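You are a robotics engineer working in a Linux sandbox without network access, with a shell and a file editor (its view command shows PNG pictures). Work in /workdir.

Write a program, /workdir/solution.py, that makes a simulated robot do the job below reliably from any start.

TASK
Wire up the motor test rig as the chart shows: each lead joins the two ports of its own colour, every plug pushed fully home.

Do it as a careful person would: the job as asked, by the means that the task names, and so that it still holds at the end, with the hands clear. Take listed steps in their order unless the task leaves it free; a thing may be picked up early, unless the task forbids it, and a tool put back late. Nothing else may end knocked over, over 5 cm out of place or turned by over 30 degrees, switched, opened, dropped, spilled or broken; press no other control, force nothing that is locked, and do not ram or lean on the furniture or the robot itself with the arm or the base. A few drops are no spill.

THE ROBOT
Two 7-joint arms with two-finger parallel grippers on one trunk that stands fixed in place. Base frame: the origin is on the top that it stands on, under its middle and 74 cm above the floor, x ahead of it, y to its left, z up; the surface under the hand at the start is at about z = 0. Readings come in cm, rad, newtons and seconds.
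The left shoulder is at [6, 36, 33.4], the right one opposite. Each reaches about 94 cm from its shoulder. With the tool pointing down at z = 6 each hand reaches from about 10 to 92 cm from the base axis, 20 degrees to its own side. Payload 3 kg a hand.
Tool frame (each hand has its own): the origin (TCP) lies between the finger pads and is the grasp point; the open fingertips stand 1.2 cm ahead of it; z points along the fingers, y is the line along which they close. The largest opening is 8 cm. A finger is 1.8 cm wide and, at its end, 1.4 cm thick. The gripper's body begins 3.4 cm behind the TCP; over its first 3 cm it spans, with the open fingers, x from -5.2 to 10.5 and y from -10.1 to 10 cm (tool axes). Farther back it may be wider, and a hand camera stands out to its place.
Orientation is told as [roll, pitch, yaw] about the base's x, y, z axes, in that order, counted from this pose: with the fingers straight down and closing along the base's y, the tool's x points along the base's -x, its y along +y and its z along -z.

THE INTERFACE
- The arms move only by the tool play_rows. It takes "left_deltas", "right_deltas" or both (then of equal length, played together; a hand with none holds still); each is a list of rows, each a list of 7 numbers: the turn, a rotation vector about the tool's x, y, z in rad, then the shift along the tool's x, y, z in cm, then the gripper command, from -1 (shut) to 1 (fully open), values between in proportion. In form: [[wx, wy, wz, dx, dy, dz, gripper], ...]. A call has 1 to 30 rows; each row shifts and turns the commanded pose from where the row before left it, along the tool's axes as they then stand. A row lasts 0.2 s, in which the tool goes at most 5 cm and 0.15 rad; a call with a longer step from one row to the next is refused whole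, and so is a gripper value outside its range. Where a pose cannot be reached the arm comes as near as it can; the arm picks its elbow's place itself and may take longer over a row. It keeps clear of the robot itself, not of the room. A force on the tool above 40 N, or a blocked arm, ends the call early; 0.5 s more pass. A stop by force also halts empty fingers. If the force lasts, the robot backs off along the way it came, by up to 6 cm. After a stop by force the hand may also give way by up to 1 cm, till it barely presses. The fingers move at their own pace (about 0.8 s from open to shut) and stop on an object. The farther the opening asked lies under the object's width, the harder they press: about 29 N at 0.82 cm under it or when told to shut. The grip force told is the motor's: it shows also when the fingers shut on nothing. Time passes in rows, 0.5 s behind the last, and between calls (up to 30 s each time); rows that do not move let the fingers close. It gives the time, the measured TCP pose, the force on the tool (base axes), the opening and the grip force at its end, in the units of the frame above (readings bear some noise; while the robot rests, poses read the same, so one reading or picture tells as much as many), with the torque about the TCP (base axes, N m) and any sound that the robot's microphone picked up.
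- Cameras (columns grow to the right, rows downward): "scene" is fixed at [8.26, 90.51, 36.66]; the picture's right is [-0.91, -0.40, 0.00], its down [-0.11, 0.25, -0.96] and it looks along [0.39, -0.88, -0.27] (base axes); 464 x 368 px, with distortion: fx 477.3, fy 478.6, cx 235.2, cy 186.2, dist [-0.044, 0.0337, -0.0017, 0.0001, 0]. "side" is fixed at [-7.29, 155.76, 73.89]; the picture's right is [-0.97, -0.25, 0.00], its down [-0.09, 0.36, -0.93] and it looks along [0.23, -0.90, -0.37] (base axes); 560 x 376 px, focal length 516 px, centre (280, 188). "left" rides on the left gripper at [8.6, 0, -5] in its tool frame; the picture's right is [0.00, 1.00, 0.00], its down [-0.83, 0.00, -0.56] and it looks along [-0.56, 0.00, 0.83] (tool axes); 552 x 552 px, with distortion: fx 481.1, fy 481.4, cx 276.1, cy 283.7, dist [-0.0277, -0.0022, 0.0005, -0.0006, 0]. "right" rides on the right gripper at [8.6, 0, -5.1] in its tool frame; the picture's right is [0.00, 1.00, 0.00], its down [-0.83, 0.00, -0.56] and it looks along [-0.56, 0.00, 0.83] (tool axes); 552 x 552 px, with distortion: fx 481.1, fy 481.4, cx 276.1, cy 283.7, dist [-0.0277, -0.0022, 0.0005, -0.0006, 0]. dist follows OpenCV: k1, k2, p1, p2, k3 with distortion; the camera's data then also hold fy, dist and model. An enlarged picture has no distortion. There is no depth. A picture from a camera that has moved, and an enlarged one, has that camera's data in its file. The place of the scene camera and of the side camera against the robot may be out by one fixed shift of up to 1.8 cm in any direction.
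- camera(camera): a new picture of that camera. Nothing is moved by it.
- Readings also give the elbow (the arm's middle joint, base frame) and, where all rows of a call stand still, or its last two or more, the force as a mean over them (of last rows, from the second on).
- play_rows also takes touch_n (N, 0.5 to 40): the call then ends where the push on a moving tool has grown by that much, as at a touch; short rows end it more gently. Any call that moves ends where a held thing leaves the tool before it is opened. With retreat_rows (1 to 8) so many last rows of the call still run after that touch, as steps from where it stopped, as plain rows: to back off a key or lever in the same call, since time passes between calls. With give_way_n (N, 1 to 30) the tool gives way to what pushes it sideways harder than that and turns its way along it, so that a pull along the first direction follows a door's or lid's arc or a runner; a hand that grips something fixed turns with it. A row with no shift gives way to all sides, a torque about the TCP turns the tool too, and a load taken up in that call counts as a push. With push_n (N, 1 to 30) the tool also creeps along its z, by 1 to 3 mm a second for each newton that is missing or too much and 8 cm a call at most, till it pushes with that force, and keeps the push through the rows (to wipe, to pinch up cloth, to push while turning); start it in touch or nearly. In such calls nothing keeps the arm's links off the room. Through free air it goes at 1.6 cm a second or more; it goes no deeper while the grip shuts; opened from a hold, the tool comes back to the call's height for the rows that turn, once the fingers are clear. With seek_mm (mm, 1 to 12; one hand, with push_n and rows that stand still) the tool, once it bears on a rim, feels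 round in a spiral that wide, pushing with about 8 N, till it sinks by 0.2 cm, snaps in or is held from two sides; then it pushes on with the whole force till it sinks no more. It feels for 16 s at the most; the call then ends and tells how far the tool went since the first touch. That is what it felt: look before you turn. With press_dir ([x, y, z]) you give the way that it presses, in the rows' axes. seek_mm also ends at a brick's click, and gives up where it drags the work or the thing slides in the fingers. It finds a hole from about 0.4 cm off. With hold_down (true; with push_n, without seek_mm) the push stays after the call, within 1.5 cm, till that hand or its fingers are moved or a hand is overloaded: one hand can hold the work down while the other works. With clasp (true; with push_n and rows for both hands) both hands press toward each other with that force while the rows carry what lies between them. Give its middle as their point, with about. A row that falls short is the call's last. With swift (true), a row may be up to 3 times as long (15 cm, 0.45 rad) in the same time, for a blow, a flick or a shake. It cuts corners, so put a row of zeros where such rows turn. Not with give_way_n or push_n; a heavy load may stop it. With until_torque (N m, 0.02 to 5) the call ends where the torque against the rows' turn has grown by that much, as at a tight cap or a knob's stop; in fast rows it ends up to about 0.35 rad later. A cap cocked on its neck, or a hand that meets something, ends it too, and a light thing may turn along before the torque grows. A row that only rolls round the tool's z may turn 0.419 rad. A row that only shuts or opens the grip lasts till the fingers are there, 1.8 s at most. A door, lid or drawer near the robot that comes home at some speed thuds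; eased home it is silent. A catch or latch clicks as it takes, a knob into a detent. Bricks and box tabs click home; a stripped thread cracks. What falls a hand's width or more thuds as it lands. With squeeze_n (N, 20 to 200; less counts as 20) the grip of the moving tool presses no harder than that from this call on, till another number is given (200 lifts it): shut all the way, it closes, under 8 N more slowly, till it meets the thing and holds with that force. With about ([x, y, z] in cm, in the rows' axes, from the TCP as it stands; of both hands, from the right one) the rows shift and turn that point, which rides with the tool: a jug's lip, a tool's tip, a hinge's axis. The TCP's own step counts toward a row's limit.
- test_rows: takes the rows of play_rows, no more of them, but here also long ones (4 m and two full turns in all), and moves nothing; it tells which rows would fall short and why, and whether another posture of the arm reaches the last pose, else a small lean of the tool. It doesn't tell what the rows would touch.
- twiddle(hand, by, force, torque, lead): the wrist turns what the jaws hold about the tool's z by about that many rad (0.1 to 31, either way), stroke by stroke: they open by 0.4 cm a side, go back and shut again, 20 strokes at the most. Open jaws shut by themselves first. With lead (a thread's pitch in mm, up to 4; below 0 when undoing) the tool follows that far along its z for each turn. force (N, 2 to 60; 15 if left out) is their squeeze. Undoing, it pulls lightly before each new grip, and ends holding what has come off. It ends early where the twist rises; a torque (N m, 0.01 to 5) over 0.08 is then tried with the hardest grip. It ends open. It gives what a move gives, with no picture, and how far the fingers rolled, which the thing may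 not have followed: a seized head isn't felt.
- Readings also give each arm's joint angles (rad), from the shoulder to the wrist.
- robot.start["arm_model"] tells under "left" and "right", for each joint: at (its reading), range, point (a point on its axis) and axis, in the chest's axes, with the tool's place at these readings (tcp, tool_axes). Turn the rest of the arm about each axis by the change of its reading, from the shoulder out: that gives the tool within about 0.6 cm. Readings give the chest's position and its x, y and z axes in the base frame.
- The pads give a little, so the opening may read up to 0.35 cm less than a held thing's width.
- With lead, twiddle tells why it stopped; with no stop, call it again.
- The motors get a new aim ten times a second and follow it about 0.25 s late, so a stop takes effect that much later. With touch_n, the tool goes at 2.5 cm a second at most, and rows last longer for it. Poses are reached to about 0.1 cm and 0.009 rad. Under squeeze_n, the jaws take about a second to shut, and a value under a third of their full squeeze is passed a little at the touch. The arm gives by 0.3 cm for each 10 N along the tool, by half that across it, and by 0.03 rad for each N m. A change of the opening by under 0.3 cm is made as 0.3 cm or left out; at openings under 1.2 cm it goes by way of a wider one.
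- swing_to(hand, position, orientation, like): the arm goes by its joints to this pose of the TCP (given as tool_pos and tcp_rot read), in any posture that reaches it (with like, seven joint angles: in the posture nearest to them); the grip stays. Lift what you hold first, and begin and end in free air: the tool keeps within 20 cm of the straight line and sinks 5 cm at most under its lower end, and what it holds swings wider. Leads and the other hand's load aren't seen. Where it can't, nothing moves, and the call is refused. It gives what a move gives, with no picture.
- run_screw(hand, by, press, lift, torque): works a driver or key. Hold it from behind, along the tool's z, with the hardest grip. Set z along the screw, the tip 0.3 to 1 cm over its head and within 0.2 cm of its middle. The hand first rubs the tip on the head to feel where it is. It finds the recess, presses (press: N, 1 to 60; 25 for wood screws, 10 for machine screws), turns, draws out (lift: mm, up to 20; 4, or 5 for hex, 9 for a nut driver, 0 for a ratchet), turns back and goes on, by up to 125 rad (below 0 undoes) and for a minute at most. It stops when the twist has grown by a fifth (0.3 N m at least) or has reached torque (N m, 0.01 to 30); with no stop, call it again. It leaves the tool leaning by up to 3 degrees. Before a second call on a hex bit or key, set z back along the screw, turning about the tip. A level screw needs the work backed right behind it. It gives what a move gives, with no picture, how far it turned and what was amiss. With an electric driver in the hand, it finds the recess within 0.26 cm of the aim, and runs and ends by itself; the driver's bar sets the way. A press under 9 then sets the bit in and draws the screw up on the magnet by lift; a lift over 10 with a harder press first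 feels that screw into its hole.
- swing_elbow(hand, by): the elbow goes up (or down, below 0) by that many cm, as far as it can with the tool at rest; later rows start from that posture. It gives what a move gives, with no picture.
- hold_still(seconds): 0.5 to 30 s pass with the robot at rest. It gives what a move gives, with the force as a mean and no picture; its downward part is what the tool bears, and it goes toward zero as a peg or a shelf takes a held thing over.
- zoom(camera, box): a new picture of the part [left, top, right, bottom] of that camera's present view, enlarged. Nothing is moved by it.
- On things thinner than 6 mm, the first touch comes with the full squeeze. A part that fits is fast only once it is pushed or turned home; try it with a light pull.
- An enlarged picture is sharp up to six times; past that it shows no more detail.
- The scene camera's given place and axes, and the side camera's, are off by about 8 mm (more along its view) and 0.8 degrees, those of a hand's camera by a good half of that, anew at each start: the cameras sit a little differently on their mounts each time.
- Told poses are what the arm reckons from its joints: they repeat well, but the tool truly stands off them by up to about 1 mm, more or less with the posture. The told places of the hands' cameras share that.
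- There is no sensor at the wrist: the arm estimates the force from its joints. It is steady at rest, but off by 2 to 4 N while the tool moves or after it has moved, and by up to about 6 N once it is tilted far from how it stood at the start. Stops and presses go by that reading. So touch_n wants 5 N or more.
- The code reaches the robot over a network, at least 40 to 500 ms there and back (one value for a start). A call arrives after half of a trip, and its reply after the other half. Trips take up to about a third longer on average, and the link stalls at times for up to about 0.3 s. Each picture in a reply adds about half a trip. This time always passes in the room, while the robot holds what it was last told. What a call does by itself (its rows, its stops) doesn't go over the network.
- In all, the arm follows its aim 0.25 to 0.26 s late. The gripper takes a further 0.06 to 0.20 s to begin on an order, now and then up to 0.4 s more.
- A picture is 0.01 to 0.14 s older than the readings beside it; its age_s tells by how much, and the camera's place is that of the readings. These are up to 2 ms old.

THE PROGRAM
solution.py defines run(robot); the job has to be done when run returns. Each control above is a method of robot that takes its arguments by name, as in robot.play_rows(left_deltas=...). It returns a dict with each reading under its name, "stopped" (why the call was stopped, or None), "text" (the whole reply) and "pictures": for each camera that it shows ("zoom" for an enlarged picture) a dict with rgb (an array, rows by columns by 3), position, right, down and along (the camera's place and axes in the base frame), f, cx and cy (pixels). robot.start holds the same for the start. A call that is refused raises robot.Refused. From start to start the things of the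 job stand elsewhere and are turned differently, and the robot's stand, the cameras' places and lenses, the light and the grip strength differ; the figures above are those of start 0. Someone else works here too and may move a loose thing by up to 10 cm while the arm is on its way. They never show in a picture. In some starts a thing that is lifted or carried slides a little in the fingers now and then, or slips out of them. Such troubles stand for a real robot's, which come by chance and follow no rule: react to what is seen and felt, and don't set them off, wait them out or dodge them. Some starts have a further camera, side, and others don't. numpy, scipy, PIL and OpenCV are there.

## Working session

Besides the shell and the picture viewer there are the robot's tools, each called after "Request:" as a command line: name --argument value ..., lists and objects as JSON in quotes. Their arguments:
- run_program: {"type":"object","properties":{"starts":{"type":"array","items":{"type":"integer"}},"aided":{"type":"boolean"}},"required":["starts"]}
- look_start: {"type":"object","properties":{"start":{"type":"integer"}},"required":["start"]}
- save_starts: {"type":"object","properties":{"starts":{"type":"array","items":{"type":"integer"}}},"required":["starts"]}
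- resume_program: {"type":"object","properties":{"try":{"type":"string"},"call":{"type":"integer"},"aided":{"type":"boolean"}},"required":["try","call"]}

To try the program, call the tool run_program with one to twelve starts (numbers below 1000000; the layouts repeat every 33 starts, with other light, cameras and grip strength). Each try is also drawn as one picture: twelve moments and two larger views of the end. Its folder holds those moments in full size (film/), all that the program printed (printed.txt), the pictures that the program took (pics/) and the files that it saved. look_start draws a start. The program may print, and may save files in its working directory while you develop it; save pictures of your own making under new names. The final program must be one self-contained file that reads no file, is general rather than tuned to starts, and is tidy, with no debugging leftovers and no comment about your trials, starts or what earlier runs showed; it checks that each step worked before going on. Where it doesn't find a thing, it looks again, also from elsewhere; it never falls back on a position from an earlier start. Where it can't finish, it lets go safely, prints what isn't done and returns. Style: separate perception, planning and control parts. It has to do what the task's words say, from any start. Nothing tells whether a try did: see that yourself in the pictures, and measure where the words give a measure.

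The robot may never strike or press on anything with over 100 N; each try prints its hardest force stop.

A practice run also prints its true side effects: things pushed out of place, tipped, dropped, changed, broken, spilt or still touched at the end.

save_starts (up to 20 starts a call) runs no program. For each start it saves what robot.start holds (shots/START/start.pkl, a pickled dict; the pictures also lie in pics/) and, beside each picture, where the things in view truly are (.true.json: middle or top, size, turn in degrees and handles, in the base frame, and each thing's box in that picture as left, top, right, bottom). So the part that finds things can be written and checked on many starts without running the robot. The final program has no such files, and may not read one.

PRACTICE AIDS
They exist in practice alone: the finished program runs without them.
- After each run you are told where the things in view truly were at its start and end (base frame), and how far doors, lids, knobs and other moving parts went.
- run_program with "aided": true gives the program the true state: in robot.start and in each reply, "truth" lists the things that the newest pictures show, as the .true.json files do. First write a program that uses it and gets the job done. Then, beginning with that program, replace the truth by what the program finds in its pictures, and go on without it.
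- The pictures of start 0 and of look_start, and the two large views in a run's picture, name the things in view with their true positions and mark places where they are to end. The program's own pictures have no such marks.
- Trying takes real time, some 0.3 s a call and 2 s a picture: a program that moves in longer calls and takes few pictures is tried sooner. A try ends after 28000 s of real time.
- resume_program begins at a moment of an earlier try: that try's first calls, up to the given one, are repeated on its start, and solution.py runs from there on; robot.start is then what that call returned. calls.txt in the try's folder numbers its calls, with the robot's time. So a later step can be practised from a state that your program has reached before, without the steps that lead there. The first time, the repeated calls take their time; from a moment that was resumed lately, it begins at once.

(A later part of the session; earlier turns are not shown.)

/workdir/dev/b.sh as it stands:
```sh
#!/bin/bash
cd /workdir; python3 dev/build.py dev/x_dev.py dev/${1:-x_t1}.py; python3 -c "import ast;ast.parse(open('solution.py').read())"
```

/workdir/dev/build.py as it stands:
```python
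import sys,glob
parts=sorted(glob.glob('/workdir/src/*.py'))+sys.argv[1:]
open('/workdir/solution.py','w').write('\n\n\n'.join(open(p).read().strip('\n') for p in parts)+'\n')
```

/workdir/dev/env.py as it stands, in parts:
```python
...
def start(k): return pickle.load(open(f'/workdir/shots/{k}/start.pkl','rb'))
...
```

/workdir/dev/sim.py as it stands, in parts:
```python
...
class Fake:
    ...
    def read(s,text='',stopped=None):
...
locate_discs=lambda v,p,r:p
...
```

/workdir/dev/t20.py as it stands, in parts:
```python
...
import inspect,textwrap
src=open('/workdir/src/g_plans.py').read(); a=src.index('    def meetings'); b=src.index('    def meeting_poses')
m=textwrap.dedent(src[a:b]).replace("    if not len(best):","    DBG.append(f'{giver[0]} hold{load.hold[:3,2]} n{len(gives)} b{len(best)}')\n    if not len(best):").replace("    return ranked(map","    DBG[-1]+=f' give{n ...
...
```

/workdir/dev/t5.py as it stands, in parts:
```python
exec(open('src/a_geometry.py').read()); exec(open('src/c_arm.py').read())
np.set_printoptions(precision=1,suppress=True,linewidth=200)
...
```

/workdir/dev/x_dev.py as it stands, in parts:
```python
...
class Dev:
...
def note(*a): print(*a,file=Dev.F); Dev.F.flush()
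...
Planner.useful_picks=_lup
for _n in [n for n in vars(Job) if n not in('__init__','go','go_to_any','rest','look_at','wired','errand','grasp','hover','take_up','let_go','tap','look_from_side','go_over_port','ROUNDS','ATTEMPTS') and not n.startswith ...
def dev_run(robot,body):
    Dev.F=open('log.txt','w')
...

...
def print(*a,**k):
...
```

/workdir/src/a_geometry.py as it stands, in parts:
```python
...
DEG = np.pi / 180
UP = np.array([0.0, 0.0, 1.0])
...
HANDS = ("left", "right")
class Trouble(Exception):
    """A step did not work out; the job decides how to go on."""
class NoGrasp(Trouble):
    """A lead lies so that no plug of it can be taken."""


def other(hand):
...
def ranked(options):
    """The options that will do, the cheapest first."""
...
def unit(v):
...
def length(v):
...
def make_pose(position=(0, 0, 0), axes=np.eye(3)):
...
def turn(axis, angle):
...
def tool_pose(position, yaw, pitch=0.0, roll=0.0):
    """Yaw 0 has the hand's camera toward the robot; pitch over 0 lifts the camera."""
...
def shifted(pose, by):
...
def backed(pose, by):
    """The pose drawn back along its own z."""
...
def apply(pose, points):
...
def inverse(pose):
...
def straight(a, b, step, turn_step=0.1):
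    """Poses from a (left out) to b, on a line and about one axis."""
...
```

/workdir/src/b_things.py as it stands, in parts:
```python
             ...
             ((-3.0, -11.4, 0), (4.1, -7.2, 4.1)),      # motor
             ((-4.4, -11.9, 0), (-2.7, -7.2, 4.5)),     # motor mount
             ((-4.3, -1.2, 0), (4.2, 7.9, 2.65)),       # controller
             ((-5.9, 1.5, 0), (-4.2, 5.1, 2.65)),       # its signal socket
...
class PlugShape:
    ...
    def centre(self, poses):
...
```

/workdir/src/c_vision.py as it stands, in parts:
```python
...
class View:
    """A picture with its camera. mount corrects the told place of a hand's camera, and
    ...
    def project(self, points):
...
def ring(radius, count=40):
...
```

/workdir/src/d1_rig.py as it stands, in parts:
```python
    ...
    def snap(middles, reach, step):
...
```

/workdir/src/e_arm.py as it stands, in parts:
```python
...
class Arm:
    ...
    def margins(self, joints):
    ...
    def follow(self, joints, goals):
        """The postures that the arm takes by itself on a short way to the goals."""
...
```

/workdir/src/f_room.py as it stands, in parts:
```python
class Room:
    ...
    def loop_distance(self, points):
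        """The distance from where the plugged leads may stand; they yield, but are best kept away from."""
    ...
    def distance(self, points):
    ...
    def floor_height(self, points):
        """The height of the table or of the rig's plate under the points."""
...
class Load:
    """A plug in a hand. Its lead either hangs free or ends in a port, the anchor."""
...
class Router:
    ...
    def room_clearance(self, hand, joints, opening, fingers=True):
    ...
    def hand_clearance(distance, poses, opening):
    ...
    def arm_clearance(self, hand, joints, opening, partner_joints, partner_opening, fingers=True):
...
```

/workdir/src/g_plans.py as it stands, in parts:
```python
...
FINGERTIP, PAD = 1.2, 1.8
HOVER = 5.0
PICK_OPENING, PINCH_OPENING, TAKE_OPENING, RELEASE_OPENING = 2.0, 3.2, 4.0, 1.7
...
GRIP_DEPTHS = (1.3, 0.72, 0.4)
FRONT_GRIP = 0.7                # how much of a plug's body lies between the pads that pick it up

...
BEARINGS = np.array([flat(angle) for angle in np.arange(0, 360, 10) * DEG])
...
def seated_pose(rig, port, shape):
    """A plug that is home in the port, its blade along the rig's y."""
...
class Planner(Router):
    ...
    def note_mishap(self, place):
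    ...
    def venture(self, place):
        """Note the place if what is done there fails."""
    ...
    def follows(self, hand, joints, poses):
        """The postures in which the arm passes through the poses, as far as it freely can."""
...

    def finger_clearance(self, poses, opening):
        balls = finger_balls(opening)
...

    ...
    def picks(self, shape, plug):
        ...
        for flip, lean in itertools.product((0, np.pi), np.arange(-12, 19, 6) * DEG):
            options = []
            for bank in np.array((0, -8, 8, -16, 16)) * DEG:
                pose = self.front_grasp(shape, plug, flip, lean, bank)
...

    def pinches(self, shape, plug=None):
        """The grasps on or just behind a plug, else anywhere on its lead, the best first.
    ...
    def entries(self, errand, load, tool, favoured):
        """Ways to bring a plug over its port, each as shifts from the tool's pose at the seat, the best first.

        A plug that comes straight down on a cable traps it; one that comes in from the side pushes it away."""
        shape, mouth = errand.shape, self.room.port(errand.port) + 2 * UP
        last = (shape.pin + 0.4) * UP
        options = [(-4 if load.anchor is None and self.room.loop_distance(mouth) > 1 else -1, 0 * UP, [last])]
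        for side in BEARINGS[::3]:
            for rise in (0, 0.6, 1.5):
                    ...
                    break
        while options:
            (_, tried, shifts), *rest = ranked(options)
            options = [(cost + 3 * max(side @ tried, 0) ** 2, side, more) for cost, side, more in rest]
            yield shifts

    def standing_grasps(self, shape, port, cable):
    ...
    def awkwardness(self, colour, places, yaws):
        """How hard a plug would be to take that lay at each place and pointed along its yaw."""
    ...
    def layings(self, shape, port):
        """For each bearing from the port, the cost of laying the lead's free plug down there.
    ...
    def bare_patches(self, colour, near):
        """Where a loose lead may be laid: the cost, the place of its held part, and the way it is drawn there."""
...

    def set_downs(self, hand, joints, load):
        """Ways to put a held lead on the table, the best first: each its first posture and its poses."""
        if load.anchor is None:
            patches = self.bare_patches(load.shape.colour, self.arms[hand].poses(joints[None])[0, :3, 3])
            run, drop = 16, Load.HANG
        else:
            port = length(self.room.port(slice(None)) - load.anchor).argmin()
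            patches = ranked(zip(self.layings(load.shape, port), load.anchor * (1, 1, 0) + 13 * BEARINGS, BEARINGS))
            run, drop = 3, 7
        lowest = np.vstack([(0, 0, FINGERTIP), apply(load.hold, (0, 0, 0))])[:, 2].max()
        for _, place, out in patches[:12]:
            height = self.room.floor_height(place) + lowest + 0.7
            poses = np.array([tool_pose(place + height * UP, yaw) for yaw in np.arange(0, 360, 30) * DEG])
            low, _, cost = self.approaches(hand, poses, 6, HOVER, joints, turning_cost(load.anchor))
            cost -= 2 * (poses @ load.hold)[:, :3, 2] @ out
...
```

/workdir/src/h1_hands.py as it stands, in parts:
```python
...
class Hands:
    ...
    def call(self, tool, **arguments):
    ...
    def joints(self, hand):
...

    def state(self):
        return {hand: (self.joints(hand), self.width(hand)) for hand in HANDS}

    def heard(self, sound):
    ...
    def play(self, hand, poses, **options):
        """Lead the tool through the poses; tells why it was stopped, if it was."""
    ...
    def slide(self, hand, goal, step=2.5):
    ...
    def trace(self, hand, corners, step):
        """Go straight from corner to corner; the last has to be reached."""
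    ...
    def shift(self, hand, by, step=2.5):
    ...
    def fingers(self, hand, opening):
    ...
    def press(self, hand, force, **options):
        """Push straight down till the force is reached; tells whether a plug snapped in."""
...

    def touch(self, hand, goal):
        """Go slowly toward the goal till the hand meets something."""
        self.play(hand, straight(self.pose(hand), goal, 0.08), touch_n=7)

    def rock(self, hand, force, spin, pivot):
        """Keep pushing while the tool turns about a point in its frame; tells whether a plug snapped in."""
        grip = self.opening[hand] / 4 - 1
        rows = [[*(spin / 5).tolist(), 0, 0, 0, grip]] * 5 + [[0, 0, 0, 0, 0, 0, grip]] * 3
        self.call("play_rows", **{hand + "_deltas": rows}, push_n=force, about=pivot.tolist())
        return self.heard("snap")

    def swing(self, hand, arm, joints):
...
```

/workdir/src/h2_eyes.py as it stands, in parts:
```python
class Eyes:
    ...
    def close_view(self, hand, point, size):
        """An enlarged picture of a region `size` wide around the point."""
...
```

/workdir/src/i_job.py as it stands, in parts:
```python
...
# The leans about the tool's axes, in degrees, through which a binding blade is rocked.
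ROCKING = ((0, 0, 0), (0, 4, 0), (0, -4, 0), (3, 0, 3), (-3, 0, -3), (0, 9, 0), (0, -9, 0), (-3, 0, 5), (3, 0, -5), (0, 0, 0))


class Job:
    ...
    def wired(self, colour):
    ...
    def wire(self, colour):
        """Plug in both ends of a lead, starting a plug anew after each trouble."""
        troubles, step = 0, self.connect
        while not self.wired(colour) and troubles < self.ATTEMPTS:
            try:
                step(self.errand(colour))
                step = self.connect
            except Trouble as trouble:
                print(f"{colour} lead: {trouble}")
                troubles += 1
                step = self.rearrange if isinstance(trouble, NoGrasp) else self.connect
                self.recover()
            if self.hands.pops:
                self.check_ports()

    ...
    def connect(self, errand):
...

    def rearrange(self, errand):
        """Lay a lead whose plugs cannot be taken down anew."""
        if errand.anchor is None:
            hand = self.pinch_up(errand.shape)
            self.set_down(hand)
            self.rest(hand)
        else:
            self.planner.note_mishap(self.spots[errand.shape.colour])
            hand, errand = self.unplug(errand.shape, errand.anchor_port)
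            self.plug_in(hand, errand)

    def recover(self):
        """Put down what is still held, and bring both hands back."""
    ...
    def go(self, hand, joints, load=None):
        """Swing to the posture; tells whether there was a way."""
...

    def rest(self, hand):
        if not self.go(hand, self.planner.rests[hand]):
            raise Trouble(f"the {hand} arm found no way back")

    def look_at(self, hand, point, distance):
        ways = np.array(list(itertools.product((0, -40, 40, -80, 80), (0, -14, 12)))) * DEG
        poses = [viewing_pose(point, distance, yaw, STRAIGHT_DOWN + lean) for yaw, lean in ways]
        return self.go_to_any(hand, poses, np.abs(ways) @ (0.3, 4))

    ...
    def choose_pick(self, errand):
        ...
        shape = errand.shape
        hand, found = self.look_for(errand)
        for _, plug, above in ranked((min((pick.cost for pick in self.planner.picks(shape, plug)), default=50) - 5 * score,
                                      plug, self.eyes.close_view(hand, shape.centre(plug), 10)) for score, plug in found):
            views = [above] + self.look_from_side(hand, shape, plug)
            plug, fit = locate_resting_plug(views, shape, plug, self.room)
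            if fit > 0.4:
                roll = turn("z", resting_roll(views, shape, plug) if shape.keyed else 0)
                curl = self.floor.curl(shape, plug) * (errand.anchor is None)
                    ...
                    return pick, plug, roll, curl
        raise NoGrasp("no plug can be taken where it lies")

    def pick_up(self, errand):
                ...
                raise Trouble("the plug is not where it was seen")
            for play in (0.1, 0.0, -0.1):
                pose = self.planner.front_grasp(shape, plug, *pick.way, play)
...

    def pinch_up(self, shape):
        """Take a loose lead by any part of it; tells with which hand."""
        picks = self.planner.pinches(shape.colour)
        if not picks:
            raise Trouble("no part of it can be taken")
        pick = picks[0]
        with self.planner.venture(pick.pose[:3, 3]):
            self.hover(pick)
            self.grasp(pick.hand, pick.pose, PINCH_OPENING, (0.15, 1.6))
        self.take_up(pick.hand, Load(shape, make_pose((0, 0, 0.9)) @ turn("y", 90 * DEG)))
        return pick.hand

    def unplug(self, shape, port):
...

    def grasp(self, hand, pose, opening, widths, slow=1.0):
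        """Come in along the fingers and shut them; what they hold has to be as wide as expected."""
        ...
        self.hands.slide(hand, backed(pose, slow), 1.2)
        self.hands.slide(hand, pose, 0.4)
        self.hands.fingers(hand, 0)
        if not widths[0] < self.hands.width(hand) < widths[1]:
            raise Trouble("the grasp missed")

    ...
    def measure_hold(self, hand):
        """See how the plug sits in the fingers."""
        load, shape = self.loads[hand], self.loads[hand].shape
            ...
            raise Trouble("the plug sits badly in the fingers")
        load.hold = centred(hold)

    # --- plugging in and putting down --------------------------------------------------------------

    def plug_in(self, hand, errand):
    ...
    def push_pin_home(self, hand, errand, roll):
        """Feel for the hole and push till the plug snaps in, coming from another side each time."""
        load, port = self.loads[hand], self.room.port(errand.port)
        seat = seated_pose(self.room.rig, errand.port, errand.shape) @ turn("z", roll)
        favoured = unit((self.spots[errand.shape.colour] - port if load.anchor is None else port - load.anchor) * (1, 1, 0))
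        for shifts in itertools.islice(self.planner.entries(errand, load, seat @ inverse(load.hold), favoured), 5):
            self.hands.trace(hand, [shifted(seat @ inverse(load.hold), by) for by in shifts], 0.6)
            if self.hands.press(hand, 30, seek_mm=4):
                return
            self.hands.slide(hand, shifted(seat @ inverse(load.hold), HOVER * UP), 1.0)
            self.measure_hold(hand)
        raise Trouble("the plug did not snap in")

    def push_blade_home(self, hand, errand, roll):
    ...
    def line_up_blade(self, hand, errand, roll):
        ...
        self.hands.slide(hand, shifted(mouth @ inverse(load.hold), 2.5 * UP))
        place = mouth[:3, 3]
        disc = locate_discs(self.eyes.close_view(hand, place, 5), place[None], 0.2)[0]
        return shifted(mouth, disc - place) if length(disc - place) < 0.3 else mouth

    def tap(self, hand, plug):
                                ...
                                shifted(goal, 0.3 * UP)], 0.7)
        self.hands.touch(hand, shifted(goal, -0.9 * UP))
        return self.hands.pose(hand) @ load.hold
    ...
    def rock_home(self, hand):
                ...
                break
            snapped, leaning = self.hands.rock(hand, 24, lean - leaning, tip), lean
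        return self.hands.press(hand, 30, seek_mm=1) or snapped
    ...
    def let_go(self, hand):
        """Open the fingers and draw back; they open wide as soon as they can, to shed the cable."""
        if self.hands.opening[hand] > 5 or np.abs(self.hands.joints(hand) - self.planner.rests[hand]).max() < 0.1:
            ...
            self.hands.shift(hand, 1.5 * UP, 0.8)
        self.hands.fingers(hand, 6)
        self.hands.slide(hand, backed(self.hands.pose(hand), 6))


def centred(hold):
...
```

```bash
cd /workdir && python3 - <<'EOF'
def sub(path, old, new):
    s=open(path).read(); assert s.count(old)==1,(path,old[:60],s.count(old)); open(path,'w').write(s.replace(old,new))
A,B,G,H,J='src/a_geometry.py','src/b_things.py','src/g_plans.py','src/h1_hands.py','src/i_job.py'
sub(A,'''    """A lead lies so that no plug of it can be taken."""
''','''    """A lead lies so that no plug of it can be taken; plug is the pose of one, if one was found."""

    def __init__(self, reason, plug=None):
        super().__init__(reason)
        self.plug = plug
''')
sub(B,'''             ((-4.4, -11.9, 0), (-2.7, -7.2, 4.5)),     # motor mount
''','''             ((-3.2, -11.8, 0), (-2.7, -7.2, 4.5)),     # its mount
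             ((-4.7, -10.2, 1.6), (-3.2, -8.5, 3.3)),   # its pinion
''')
# planning
sub(G,'''        options = [(-4 if load.anchor is None and self.room.loop_distance(mouth) > 1 else -1, 0 * UP, [last])]
''','''        options = []
''')
sub(G,'''        """Ways to bring a plug over its port, each as shifts from the tool's pose at the seat, the best first.

        A plug that comes straight down on a cable traps it; one that comes in from the side pushes it away."""
''','''        """Ways to bring a plug over its port, each as shifts from the tool's pose at the seat.

        They come straight down and, to push away a cable that may lie there, from the side by turns."""
''')
sub(G,'''        while options:
            (_, tried, shifts), *rest = ranked(options)
            options = [(cost + 3 * max(side @ tried, 0) ** 2, side, more) for cost, side, more in rest]
            yield shifts
''','''        while True:
            yield [last]
            if options:
                (_, tried, shifts), *rest = ranked(options)
                options = [(cost + 3 * max(side @ tried, 0) ** 2, side, more) for cost, side, more in rest]
                yield shifts

    def twisting(self, hand, joints, tool, tip):
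        """Small turns, in the tool's axes, that twist an upright plug to and fro as far as there is room."""
        pivot, reaches = make_pose(apply(tool, tip)), []
        for step in (TWIST_STEP, -TWIST_STEP):
            poses = np.array([pivot @ turn("z", count * step) @ inverse(pivot) @ tool for count in range(4)])
            room = self.hand_clearance(self.room.distance, poses, 1.1)
            poses = poses[np.cumprod(room > min(room[0] - 0.1, 0.1)) > 0]
            reaches.append(max(len(self.follows(hand, joints, poses[1:])), 1))
        return np.outer(np.repeat((1, -1, 1), (reaches[0], sum(reaches), reaches[1])), TWIST_STEP * tool[2, :3])
''')
sub(G,'''FRONT_GRIP = 0.7 ''','''TWIST_STEP = 7 * DEG
FRONT_GRIP = 0.7 ''')
sub(G,'''    def set_downs(self, hand, joints, load):
        """Ways to put a held lead on the table, the best first: each its first posture and its poses."""
        if load.anchor is None:
            patches = self.bare_patches(load.shape.colour, self.arms[hand].poses(joints[None])[0, :3, 3])
            run, drop = 16, Load.HANG
        else:
            port = length(self.room.port(slice(None)) - load.anchor).argmin()
            patches = ranked(zip(self.layings(load.shape, port), load.anchor * (1, 1, 0) + 13 * BEARINGS, BEARINGS))
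            run, drop = 3, 7
        lowest = np.vstack([(0, 0, FINGERTIP), apply(load.hold, (0, 0, 0))])[:, 2].max()
        for _, place, out in patches[:12]:
            height = self.room.floor_height(place) + lowest + 0.7
            poses = np.array([tool_pose(place + height * UP, yaw) for yaw in np.arange(0, 360, 30) * DEG])
''','''    def patches_around(self, load, near):
        """The same for a plug whose lead is plugged in at its other end."""
        outs = np.tile(BEARINGS, (4, 1))
        places = load.anchor * (1, 1, 0) + np.repeat((10, 12, 14, 16), len(BEARINGS))[:, None] * outs
        yaws = np.arctan2(outs[:, 1], outs[:, 0])
        costs = np.mean([self.awkwardness(load.shape.colour, places + off, yaws) for off in ring(2.5, 6)], 0)
        free = np.min([self.room.distance(places + far * outs + 1.5 * UP) for far in (-2, 0, 2)], 0) > 0.9
        return ranked(zip(np.where(free, costs + 0.15 * length(places - near), np.inf), places, outs))

    def set_downs(self, hand, joints, load):
        """Ways to put a held lead on the table, the best first: each its first posture and its poses."""
        near = self.arms[hand].poses(joints[None])[0, :3, 3] * (1, 1, 0)
        if load.anchor is None:
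            patches, run, drop = self.bare_patches(load.shape.colour, near), 16, Load.HANG
        else:
            patches, run, drop = self.patches_around(load, near), 2, 6
        for _, place, out in patches[:12]:
            height = self.room.floor_height(place) + max(FINGERTIP, load.hold[2, 3]) + 0.5
            poses = np.array([tool_pose(height * UP, yaw) for yaw in np.arange(0, 360, 30) * DEG])
            poses = shifted(poses, place - load.shape.centre(poses @ load.hold) * (1, 1, 0))
''')
# control
sub(H,'''    def state(self):''','''    def force(self, hand):
        return np.array(self.reading[hand + "_ft_force"])

    def state(self):''')
sub(H,'''    def touch(self, hand, goal):
        """Go slowly toward the goal till the hand meets something."""
        self.play(hand, straight(self.pose(hand), goal, 0.08), touch_n=7)

    def rock(self, hand, force, spin, pivot):
        """Keep pushing while the tool turns about a point in its frame; tells whether a plug snapped in."""
        grip = self.opening[hand] / 4 - 1
        rows = [[*(spin / 5).tolist(), 0, 0, 0, grip]] * 5 + [[0, 0, 0, 0, 0, 0, grip]] * 3
        self.call("play_rows", **{hand + "_deltas": rows}, push_n=force, about=pivot.tolist())
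        return self.heard("snap")
''','''    def touch(self, hand, goal, force, step):
        """Go slowly toward the goal till the hand meets something."""
        self.play(hand, straight(self.pose(hand), goal, step), touch_n=force)

    def rock(self, hand, force, spins, pivot):
        """Keep pushing while the tool makes small turns about a point in its frame; tells whether a plug snapped in."""
        rows = [[*spin, 0, 0, 0, self.opening[hand] / 4 - 1] for spin in np.vstack([spins, np.zeros((3, 3))]).tolist()]
        self.call("play_rows", **{hand + "_deltas": rows}, push_n=force, about=pivot.tolist())
        return self.heard("snap")
''')
# job
sub(J,'''ROCKING = ((0, 0, 0), (0, 4, 0), (0, -4, 0), (3, 0, 3), (-3, 0, -3), (0, 9, 0), (0, -9, 0), (-3, 0, 5), (3, 0, -5), (0, 0, 0))
''','''ROCKING = ((0, 0, 0), (0, 4, 0), (0, -4, 0), (3, 0, 3), (-3, 0, -3),
           (0, 9, 0), (0, -9, 0), (-3, 0, 5), (3, 0, -5), (0, 0, 0))
''')
sub(J,'''        troubles, step = 0, self.connect
        while not self.wired(colour) and troubles < self.ATTEMPTS:
            try:
                step(self.errand(colour))
                step = self.connect
            except Trouble as trouble:
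                print(f"{colour} lead: {trouble}")
                troubles += 1
                step = self.rearrange if isinstance(trouble, NoGrasp) else self.connect
                self.recover()
''','''        troubles = 0
        while not self.wired(colour) and troubles < self.ATTEMPTS:
            errand = self.errand(colour)
            try:
                try:
                    self.connect(errand)
                except NoGrasp as trouble:
                    print(f"{colour} lead: {trouble}")
                    self.rearrange(errand, trouble.plug)
                    troubles += 1
            except Trouble as trouble:
                print(f"{colour} lead: {trouble}")
                troubles += 1
                self.recover()
''')
sub(J,'''    def rearrange(self, errand):
        """Lay a lead whose plugs cannot be taken down anew."""
        if errand.anchor is None:
            hand = self.pinch_up(errand.shape)
            self.set_down(hand)
            self.rest(hand)
        else:
            self.planner.note_mishap(self.spots[errand.shape.colour])
            hand, errand = self.unplug(errand.shape, errand.anchor_port)
            self.plug_in(hand, errand)
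''','''    def rearrange(self, errand, plug):
        """Lay a lead whose plugs cannot be taken down anew; if need be, unplug its other end for that."""
        shape, picks = errand.shape, []
        if errand.anchor is None:
            picks, plug = self.planner.pinches(shape), None
        elif plug is not None:
            picks = self.planner.pinches(shape, plug)
        if shape.colour in self.spots:
            self.planner.note_mishap(self.spots[shape.colour])
        if picks:
            self.pinch_up(errand, picks[0], plug)
            self.set_down(picks[0].hand)
            self.rest(picks[0].hand)
        elif errand.anchor is not None:
            self.plug_in(*self.unplug(shape, errand.anchor_port))
''')
sub(J,'''    def rest(self, hand):
        if not self.go(hand, self.planner.rests[hand]):
            raise Trouble(f"the {hand} arm found no way back")
''','''    def rest(self, hand):
        """Bring the arm back; where it finds no way, it first draws the hand back."""
        for _ in range(4):
            if self.go(hand, self.planner.rests[hand]):
                return
            self.hands.touch(hand, self.planner.retreat(hand, self.hands.state()), 12, 0.5)
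        raise Trouble(f"the {hand} arm found no way back")
''')
sub(G,'''    def finger_clearance(self, poses, opening):''','''    def retreat(self, hand, state):
        """The tool's pose a few cm back or up from where it is, where the arm has the most room."""
        (joints, opening), partner = state[hand], state[other(hand)]
        arm = self.arms[hand]
        pose = arm.poses(joints[None])[0]
        poses = np.array([shifted(backed(pose, back), up * UP) for back, up in ((4, 0), (3, 3), (0, 4), (0, 0))])
        postures, reached = arm.follow(np.tile(joints, (len(poses), 1)), poses)
        room = np.minimum(self.room_clearance(hand, postures, opening),
                          self.arm_clearance(hand, postures, opening, partner[0][None], partner[1]))
        return poses[np.argmax(np.where(reached & (arm.margins(postures).min(1) > 0.05), room, -np.inf))]

    def finger_clearance(self, poses, opening):''')
sub(J,'''        hand, found = self.look_for(errand)
        for _, plug, above in''','''        hand, found = self.look_for(errand)
        stuck = None
        for _, plug, above in''')
sub(J,'''            if fit > 0.4:
                roll = turn(''','''            if fit > 0.58:
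                stuck = plug
                roll = turn(''')
sub(J,'''raise NoGrasp("no plug can be taken where it lies")''','''raise NoGrasp("no plug can be taken where it lies", stuck)''')
sub(J,'''            for play in (0.1, 0.0, -0.1):''','''            for play in (0.06, -0.1):''')
sub(J,'''    def pinch_up(self, shape):
        """Take a loose lead by any part of it; tells with which hand."""
        picks = self.planner.pinches(shape.colour)
        if not picks:
            raise Trouble("no part of it can be taken")
        pick = picks[0]
        with self.planner.venture(pick.pose[:3, 3]):
            self.hover(pick)
            self.grasp(pick.hand, pick.pose, PINCH_OPENING, (0.15, 1.6))
        self.take_up(pick.hand, Load(shape, make_pose((0, 0, 0.9)) @ turn("y", 90 * DEG)))
        return pick.hand
''','''    def pinch_up(self, errand, pick, plug):
        """Take a lead by any part of it, or close to the plug if that is given."""
        with self.planner.venture(pick.pose[:3, 3]):
            self.hover(pick)
            self.grasp(pick.hand, pick.pose, PINCH_OPENING, (0.15, 1.6))
        hold = make_pose((0, 0, 0.9)) @ turn("y", 90 * DEG) if plug is None else centred(inverse(pick.pose) @ plug)
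        self.take_up(pick.hand, Load(errand.shape, hold, errand.anchor))
''')
sub(J,'''    def grasp(self, hand, pose, opening, widths, slow=1.0):''','''    def grasp(self, hand, pose, opening, widths, slow=1.4):''')
sub(J,'''        self.hands.slide(hand, pose, 0.4)
        self.hands.fingers(hand, 0)
''','''        self.hands.touch(hand, pose, 12, 0.25)
        if length((self.hands.pose(hand) - pose)[:3, 3]) > 0.4:
            raise Trouble("something is in the fingers' way")
        self.hands.fingers(hand, 0)
''')
sub(J,'''        """See how the plug sits in the fingers."""''','''        """See how the plug sits in the fingers; tells how far the camera has it beside their middle."""''')
sub(J,'''        load.hold = centred(hold)

''','''        load.hold = centred(hold)
        return hold[1, 3]

''')
sub(J,'''        """Feel for the hole and push till the plug snaps in, coming from another side each time."""
        load, port = self.loads[hand], self.room.port(errand.port)
        seat = seated_pose(self.room.rig, errand.port, errand.shape) @ turn("z", roll)
        favoured = unit((self.spots[errand.shape.colour] - port if load.anchor is None else port - load.anchor) * (1, 1, 0))
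        for shifts in itertools.islice(self.planner.entries(errand, load, seat @ inverse(load.hold), favoured), 5):
            self.hands.trace(hand, [shifted(seat @ inverse(load.hold), by) for by in shifts], 0.6)
            if self.hands.press(hand, 30, seek_mm=4):
                return
            self.hands.slide(hand, shifted(seat @ inverse(load.hold), HOVER * UP), 1.0)
            self.measure_hold(hand)
        raise Trouble("the plug did not snap in")
''','''        """Line the pin up with its hole, feel for that, and push till the plug snaps in."""
        load, shape, port = self.loads[hand], errand.shape, self.room.port(errand.port)
        seat = seated_pose(self.room.rig, errand.port, shape) @ turn("z", roll)
        favoured = unit((self.spots[shape.colour] - port if load.anchor is None else port - load.anchor) * (1, 1, 0))
        for shifts in itertools.islice(self.planner.entries(errand, load, seat @ inverse(load.hold), favoured), 5):
            self.hands.slide(hand, shifted(seat @ inverse(load.hold), (shape.pin + 2.5) * UP), 1.0)
            aside = self.measure_hold(hand)
            tool = shifted(seat, self.disc_offset(hand, port)) @ inverse(shifted(load.hold, (0, aside, 0)))
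            self.hands.trace(hand, [shifted(tool, by) for by in shifts], 0.6)
            snapped = self.hands.press(hand, 24, seek_mm=4)
            if (self.hands.pose(hand) - tool)[2, 3] < shape.pin - 0.35 and self.twist_home(hand, snapped):
                return
        self.hands.shift(hand, 3 * UP, 1.0)
        raise Trouble("the plug did not snap in")

    def disc_offset(self, hand, place):
        """By how much the hand's camera has a port off its place; nothing, where it is not clearly seen."""
        offset = locate_discs(self.eyes.close_view(hand, place, 5), place[None], 0.2)[0] - place
        return offset if length(offset) < 0.3 else np.zeros(3)

    def twist_home(self, hand, snapped):
        """Push on a pin that has entered its hole, twisting it so that it does not bind, till it has
        snapped in and once more; tells whether it did."""
        tip = self.loads[hand].hold[:3, 3]
        spins = self.planner.twisting(hand, self.hands.joints(hand), self.hands.pose(hand), tip)
        for _ in range(3):
            snapped = snapped or self.hands.rock(hand, 25, spins, tip)
        if snapped:
            self.hands.rock(hand, 20, spins, tip)
        return self.hands.press(hand, 20 if snapped else 30, seek_mm=1) or snapped
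''')
sub(J,'''        place = mouth[:3, 3]
        disc = locate_discs(self.eyes.close_view(hand, place, 5), place[None], 0.2)[0]
        return shifted(mouth, disc - place) if length(disc - place) < 0.3 else mouth
''','''        return shifted(mouth, self.disc_offset(hand, mouth[:3, 3]))
''')
sub(J,'''self.hands.touch(hand, shifted(goal, -0.9 * UP))''','''self.hands.touch(hand, shifted(goal, -0.9 * UP), 7, 0.08)''')
sub(J,'''self.hands.rock(hand, 24, lean - leaning, tip), lean''','''self.hands.rock(hand, 24, [(lean - leaning) / 5] * 5, tip), lean''')
sub(J,'''        self.hands.fingers(hand, 6)
        self.hands.slide(hand, backed(self.hands.pose(hand), 6))
''','''        low, unloaded = self.hands.pose(hand), self.hands.force(hand)
        for opening in (6, 1.5, 3.5):
            self.hands.fingers(hand, opening)
            self.hands.slide(hand, backed(low, 6), 1.5)
            if length(self.hands.force(hand) - unloaded) < 4.5 or opening == 3.5:
                break
            self.hands.slide(hand, low, 1.5)
        self.hands.fingers(hand, 6)
''')
sub(J,'''        """Open the fingers and draw back; they open wide as soon as they can, to shed the cable."""''','''        """Open the fingers and draw back. They open wide as soon as they can, to shed the cable,
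        and go back to try otherwise if they hook one."""''')
EOF
cat dev/sim.py | head -70; cat dev/sims.sh
```

```text
exec(open('/workdir/dev/env.py').read())
import io,contextlib,traceback,collections
class Fake:
    class Refused(Exception): pass
    def __init__(s,k):
        s.start=start(k); s.arms={h:Arm(s.start,h) for h in HANDS}; s.q={h:np.array(s.start[h+'_joint angles']) for h in HANDS}; s.w={h:8. for h in HANDS}; s.n=0
    def read(s,text='',stopped=None):
        r=dict(text=text,stopped=stopped); s.n+=1
        for h in HANDS:
            P=s.arms[h].poses(s.q[h][None])[0]
            r.update({h+'_tool_pos':P[:3,3],h+'_tcp_rot':Rotation.from_matrix(P[:3,:3]@TOOL_DOWN).as_euler('xyz'),h+'_joint angles':s.q[h].copy(),h+'_grip_width':s.w[h]})
        return r
    def swing_to(s,hand,like,**k): s.q[hand]=np.array(like); return s.read()
    def play_rows(s,**k):
        h='left' if 'left_deltas' in k else 'right'; A=s.arms[h]; P=A.poses(s.q[h][None])[0]
        for r in k[h+'_deltas']:
            P=P@make_pose(r[3:6],Rotation.from_rotvec(r[:3]).as_matrix()); s.q[h]=np.clip(A.follow(s.q[h][None],P)[0][0],A.low,A.high); s.w[h]=max((r[6]+1)*4,1.05)
        return s.read('heard: snap' if 'push_n' in k else '')
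class SimJob(Job):
    def __init__(s,k,seed=0):
        s.k=k; s.rng=np.random.default_rng(seed*100+k); Job.__init__(s,Fake(k)); s.eyes.close_view=s.eyes.grip_view=lambda *a:None
        C=pickle.load(open(f'/workdir/dev/cache/{k}.pkl','rb')); s.room.rig=C['rig']; s.room.chart=C['chart']; s.rigs={h:C['rig'] for h in HANDS}
        s.floor.seen=C['seen']; s.floor.shares=C['shares']; s.true=C['sighted']
        for c in('black','white'): s.floor.shares[c]*=s.room.rig_distance(s.floor.points)>0.6
        outward=np.argsort(-length(PORT_PLACES-(0,3,0))); s.ports={c:[p for p in outward if PORTS[p][0]==c] for c in COLOURS}
        s.spots={c:PlugShape(c).centre(s.true[c][0][1]) for c in COLOURS}; s.log=[]
    def study_rig(s):
        for h in HANDS: s.hands.robot.q[h]=s.planner.rests[h]
        s.hands.reading=s.hands.robot.read()
    def survey(s): pass
    def check_ports(s): s.hands.pops=0
    def look_for(s,e):
        spot=s.spots[e.shape.colour]; hand='left' if spot[1]>0 else 'right'; s.rest(other(hand)); s.hands.fingers(hand,8)
        if not s.look_at(hand,spot*(1,1,0),34): print('no look',spot)
        return hand,s.true[e.shape.colour]
    def measure_hold(s,*a): pass
    def scatter(s,shape,port,ang):
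        foot=s.room.port(port)*(1,1,0)
        for _ in range(50):
            a=ang+s.rng.uniform(-35,35)*DEG; r=np.clip(s.rng.normal(11.5,2),6,16); m=foot+r*flat(a); sl=s.rng.uniform(0,33)*DEG*(s.rng.random()<.5)
            m[2]=s.room.floor_height(m)+.55+2.2*np.sin(sl); p=lying_poses(m,[a+s.rng.normal(0,.5)],shape,sl*SL)[0]@turn('z',s.rng.uniform(0,np.pi)*shape.keyed)
            if s.room.distance(shape.points(p,0.3,2,4)).min()>0.1: break
        s.true[shape.colour]=[(1,p)]; s.spots[shape.colour]=m
    def lay_down(s,hand,e,ways):
        w=Job.lay_down(s,hand,e,ways)
        if w is not None:
            d=s.spots[e.shape.colour]-s.room.port(e.port); ang=np.arctan2(d[1],d[0]); s.log.append((e.shape.colour,round(ang/DEG)%360)); s.scatter(e.shape,e.port,ang)
        return w
    def set_down(s,hand):
        load=s.loads.get(hand); Job.set_down(s,hand)
        if load:
            c=load.shape.colour; m=s.spots[c]*(1,1,0); print('  set down',c,m[:2].round())
            if load.anchor is None:
                a=s.rng.uniform(0,6.3); s.true[c]=[(1,lying_poses(m+d*flat(a+1.57)+.55*UP,[a],load.shape)[0]) for d in(-2,2)]
            else:
                d=m-load.anchor; s.scatter(load.shape,[p for p in s.ports[c] if p in s.room.seated][0],np.arctan2(d[1],d[0]))
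SL=1 if lying_poses(np.zeros(3),[0.],PlugShape('red'),.3)[0][2,2]<0 else -1
fit_plug=lambda v,d,sh,g,*a:(g,[1])
track_plug=lambda v,d,sh,h,s:(h,1)
locate_resting_plug=lambda v,sh,g,room:(g,1)
resting_roll=lambda *a:0.
track_blade=lambda V,sh,h:(h,1)
locate_discs=lambda v,p,r:p
def simulate(k,seed=0):
    t=time.process_time(); j=SimJob(k,seed); o=io.StringIO(); j.ROUNDS=1
    with contextlib.redirect_stdout(o):
        try: j.wire_up()
        except Exception: traceback.print_exc(file=o)
    return j,o.getvalue().splitlines(),time.process_time()-t
if __name__=='__main__' and sys.argv[0].endswith('sim.py'):
#!/bin/bash
cd /workdir; export OMP_NUM_THREADS=1 OPENBLAS_NUM_THREADS=1
printf '%s\n' "$@" | xargs -P2 -n1 python3 dev/sim.py 2>&1 | sed -e 's/there is no way to the/NW/g; s/arm found no way back/NB/g; s/   set down/ sd/g; s/hand did not get there/NT/g; s/the //g' | cut -c1-420 | sort -n
```

```bash
cd /workdir && python3 - <<'EOF'
def sub(path, old, new):
    s=open(path).read(); assert s.count(old)==1,(path,old[:60],s.count(old)); open(path,'w').write(s.replace(old,new))
S='dev/sim.py'
sub(S,"h+'_grip_width':s.w[h]})","h+'_grip_width':s.w[h],h+'_ft_force':[0,0,0]})")
sub(S,"        return s.read('heard","        if k.get('seek_mm')==4: s.q[h]=A.follow(s.q[h][None],shifted(P,-1.78*UP))[0][0]\n        return s.read('heard")
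sub(S,"def measure_hold(s,*a): pass","def measure_hold(s,*a): return 0")
D='dev/x_dev.py'
sub(D,"def dev_run(robot,body):",'''def snap(tag,point=None):
    J=Dev.job; R=J.hands.robot
    try:
        h=min(HANDS,key=lambda h:J.hands.pose(h)[2,3]); p=J.hands.pose(h)[:3,3]
        note('   SNAP',tag); R.camera(camera=h); R.camera(camera=other(h))
        v=View(R.start['pictures']['scene']); u=np.clip(v.project(p*(1,1,.6)),(70,70),(394,298)); R.zoom(camera='scene',box=[int(x) for x in np.r_[u-70,u+70]])
    except Exception as e: note('snap failed',e)
_rec=Job.recover
def _lrec(s): snap('recover'); return _rec(s)
Job.recover=_lrec
_sd=Job.set_down
def _lsd(s,hand):
    had=hand in s.loads; c=had and s.loads[hand].shape.colour; r=_sd(s,hand)
    if had: note('   set down at',s.spots[c])
    return r
Job.set_down=_lsd
_do=Job.disc_offset
def _ldo(s,hand,place):
    r=_do(s,hand,place); note('   disc',r); return r
Job.disc_offset=_ldo
def dev_run(robot,body):''')
sub(D,"'go_over_port','ROUNDS'","'go_over_port','disc_offset','ROUNDS'")
EOF
dev/sims.sh 0 9 5 8
```

```text
0 12 41s wh210 or200 bl210 ye240 bl70 re180 | blue: NG / sd blue [ 28. -13.] / red: NG / sd red [22.  7.] / red: NG / sd red [22. 13.] / red: NG / sd red [27. 23.]
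5 12 42s wh200 or150 bl260 ye250 bl80 re170 | orange: NG / sd orange [ 33. -19.] / red: NG / sd red [21. 12.]
8 12 33s wh220 or220 bl230 ye260 bl70 re220 | 
9 12 35s wh220 or220 bl220 ye250 bl80 re220 | 
```

```bash
cd /workdir && dev/b.sh
```

```text
(no output)
```

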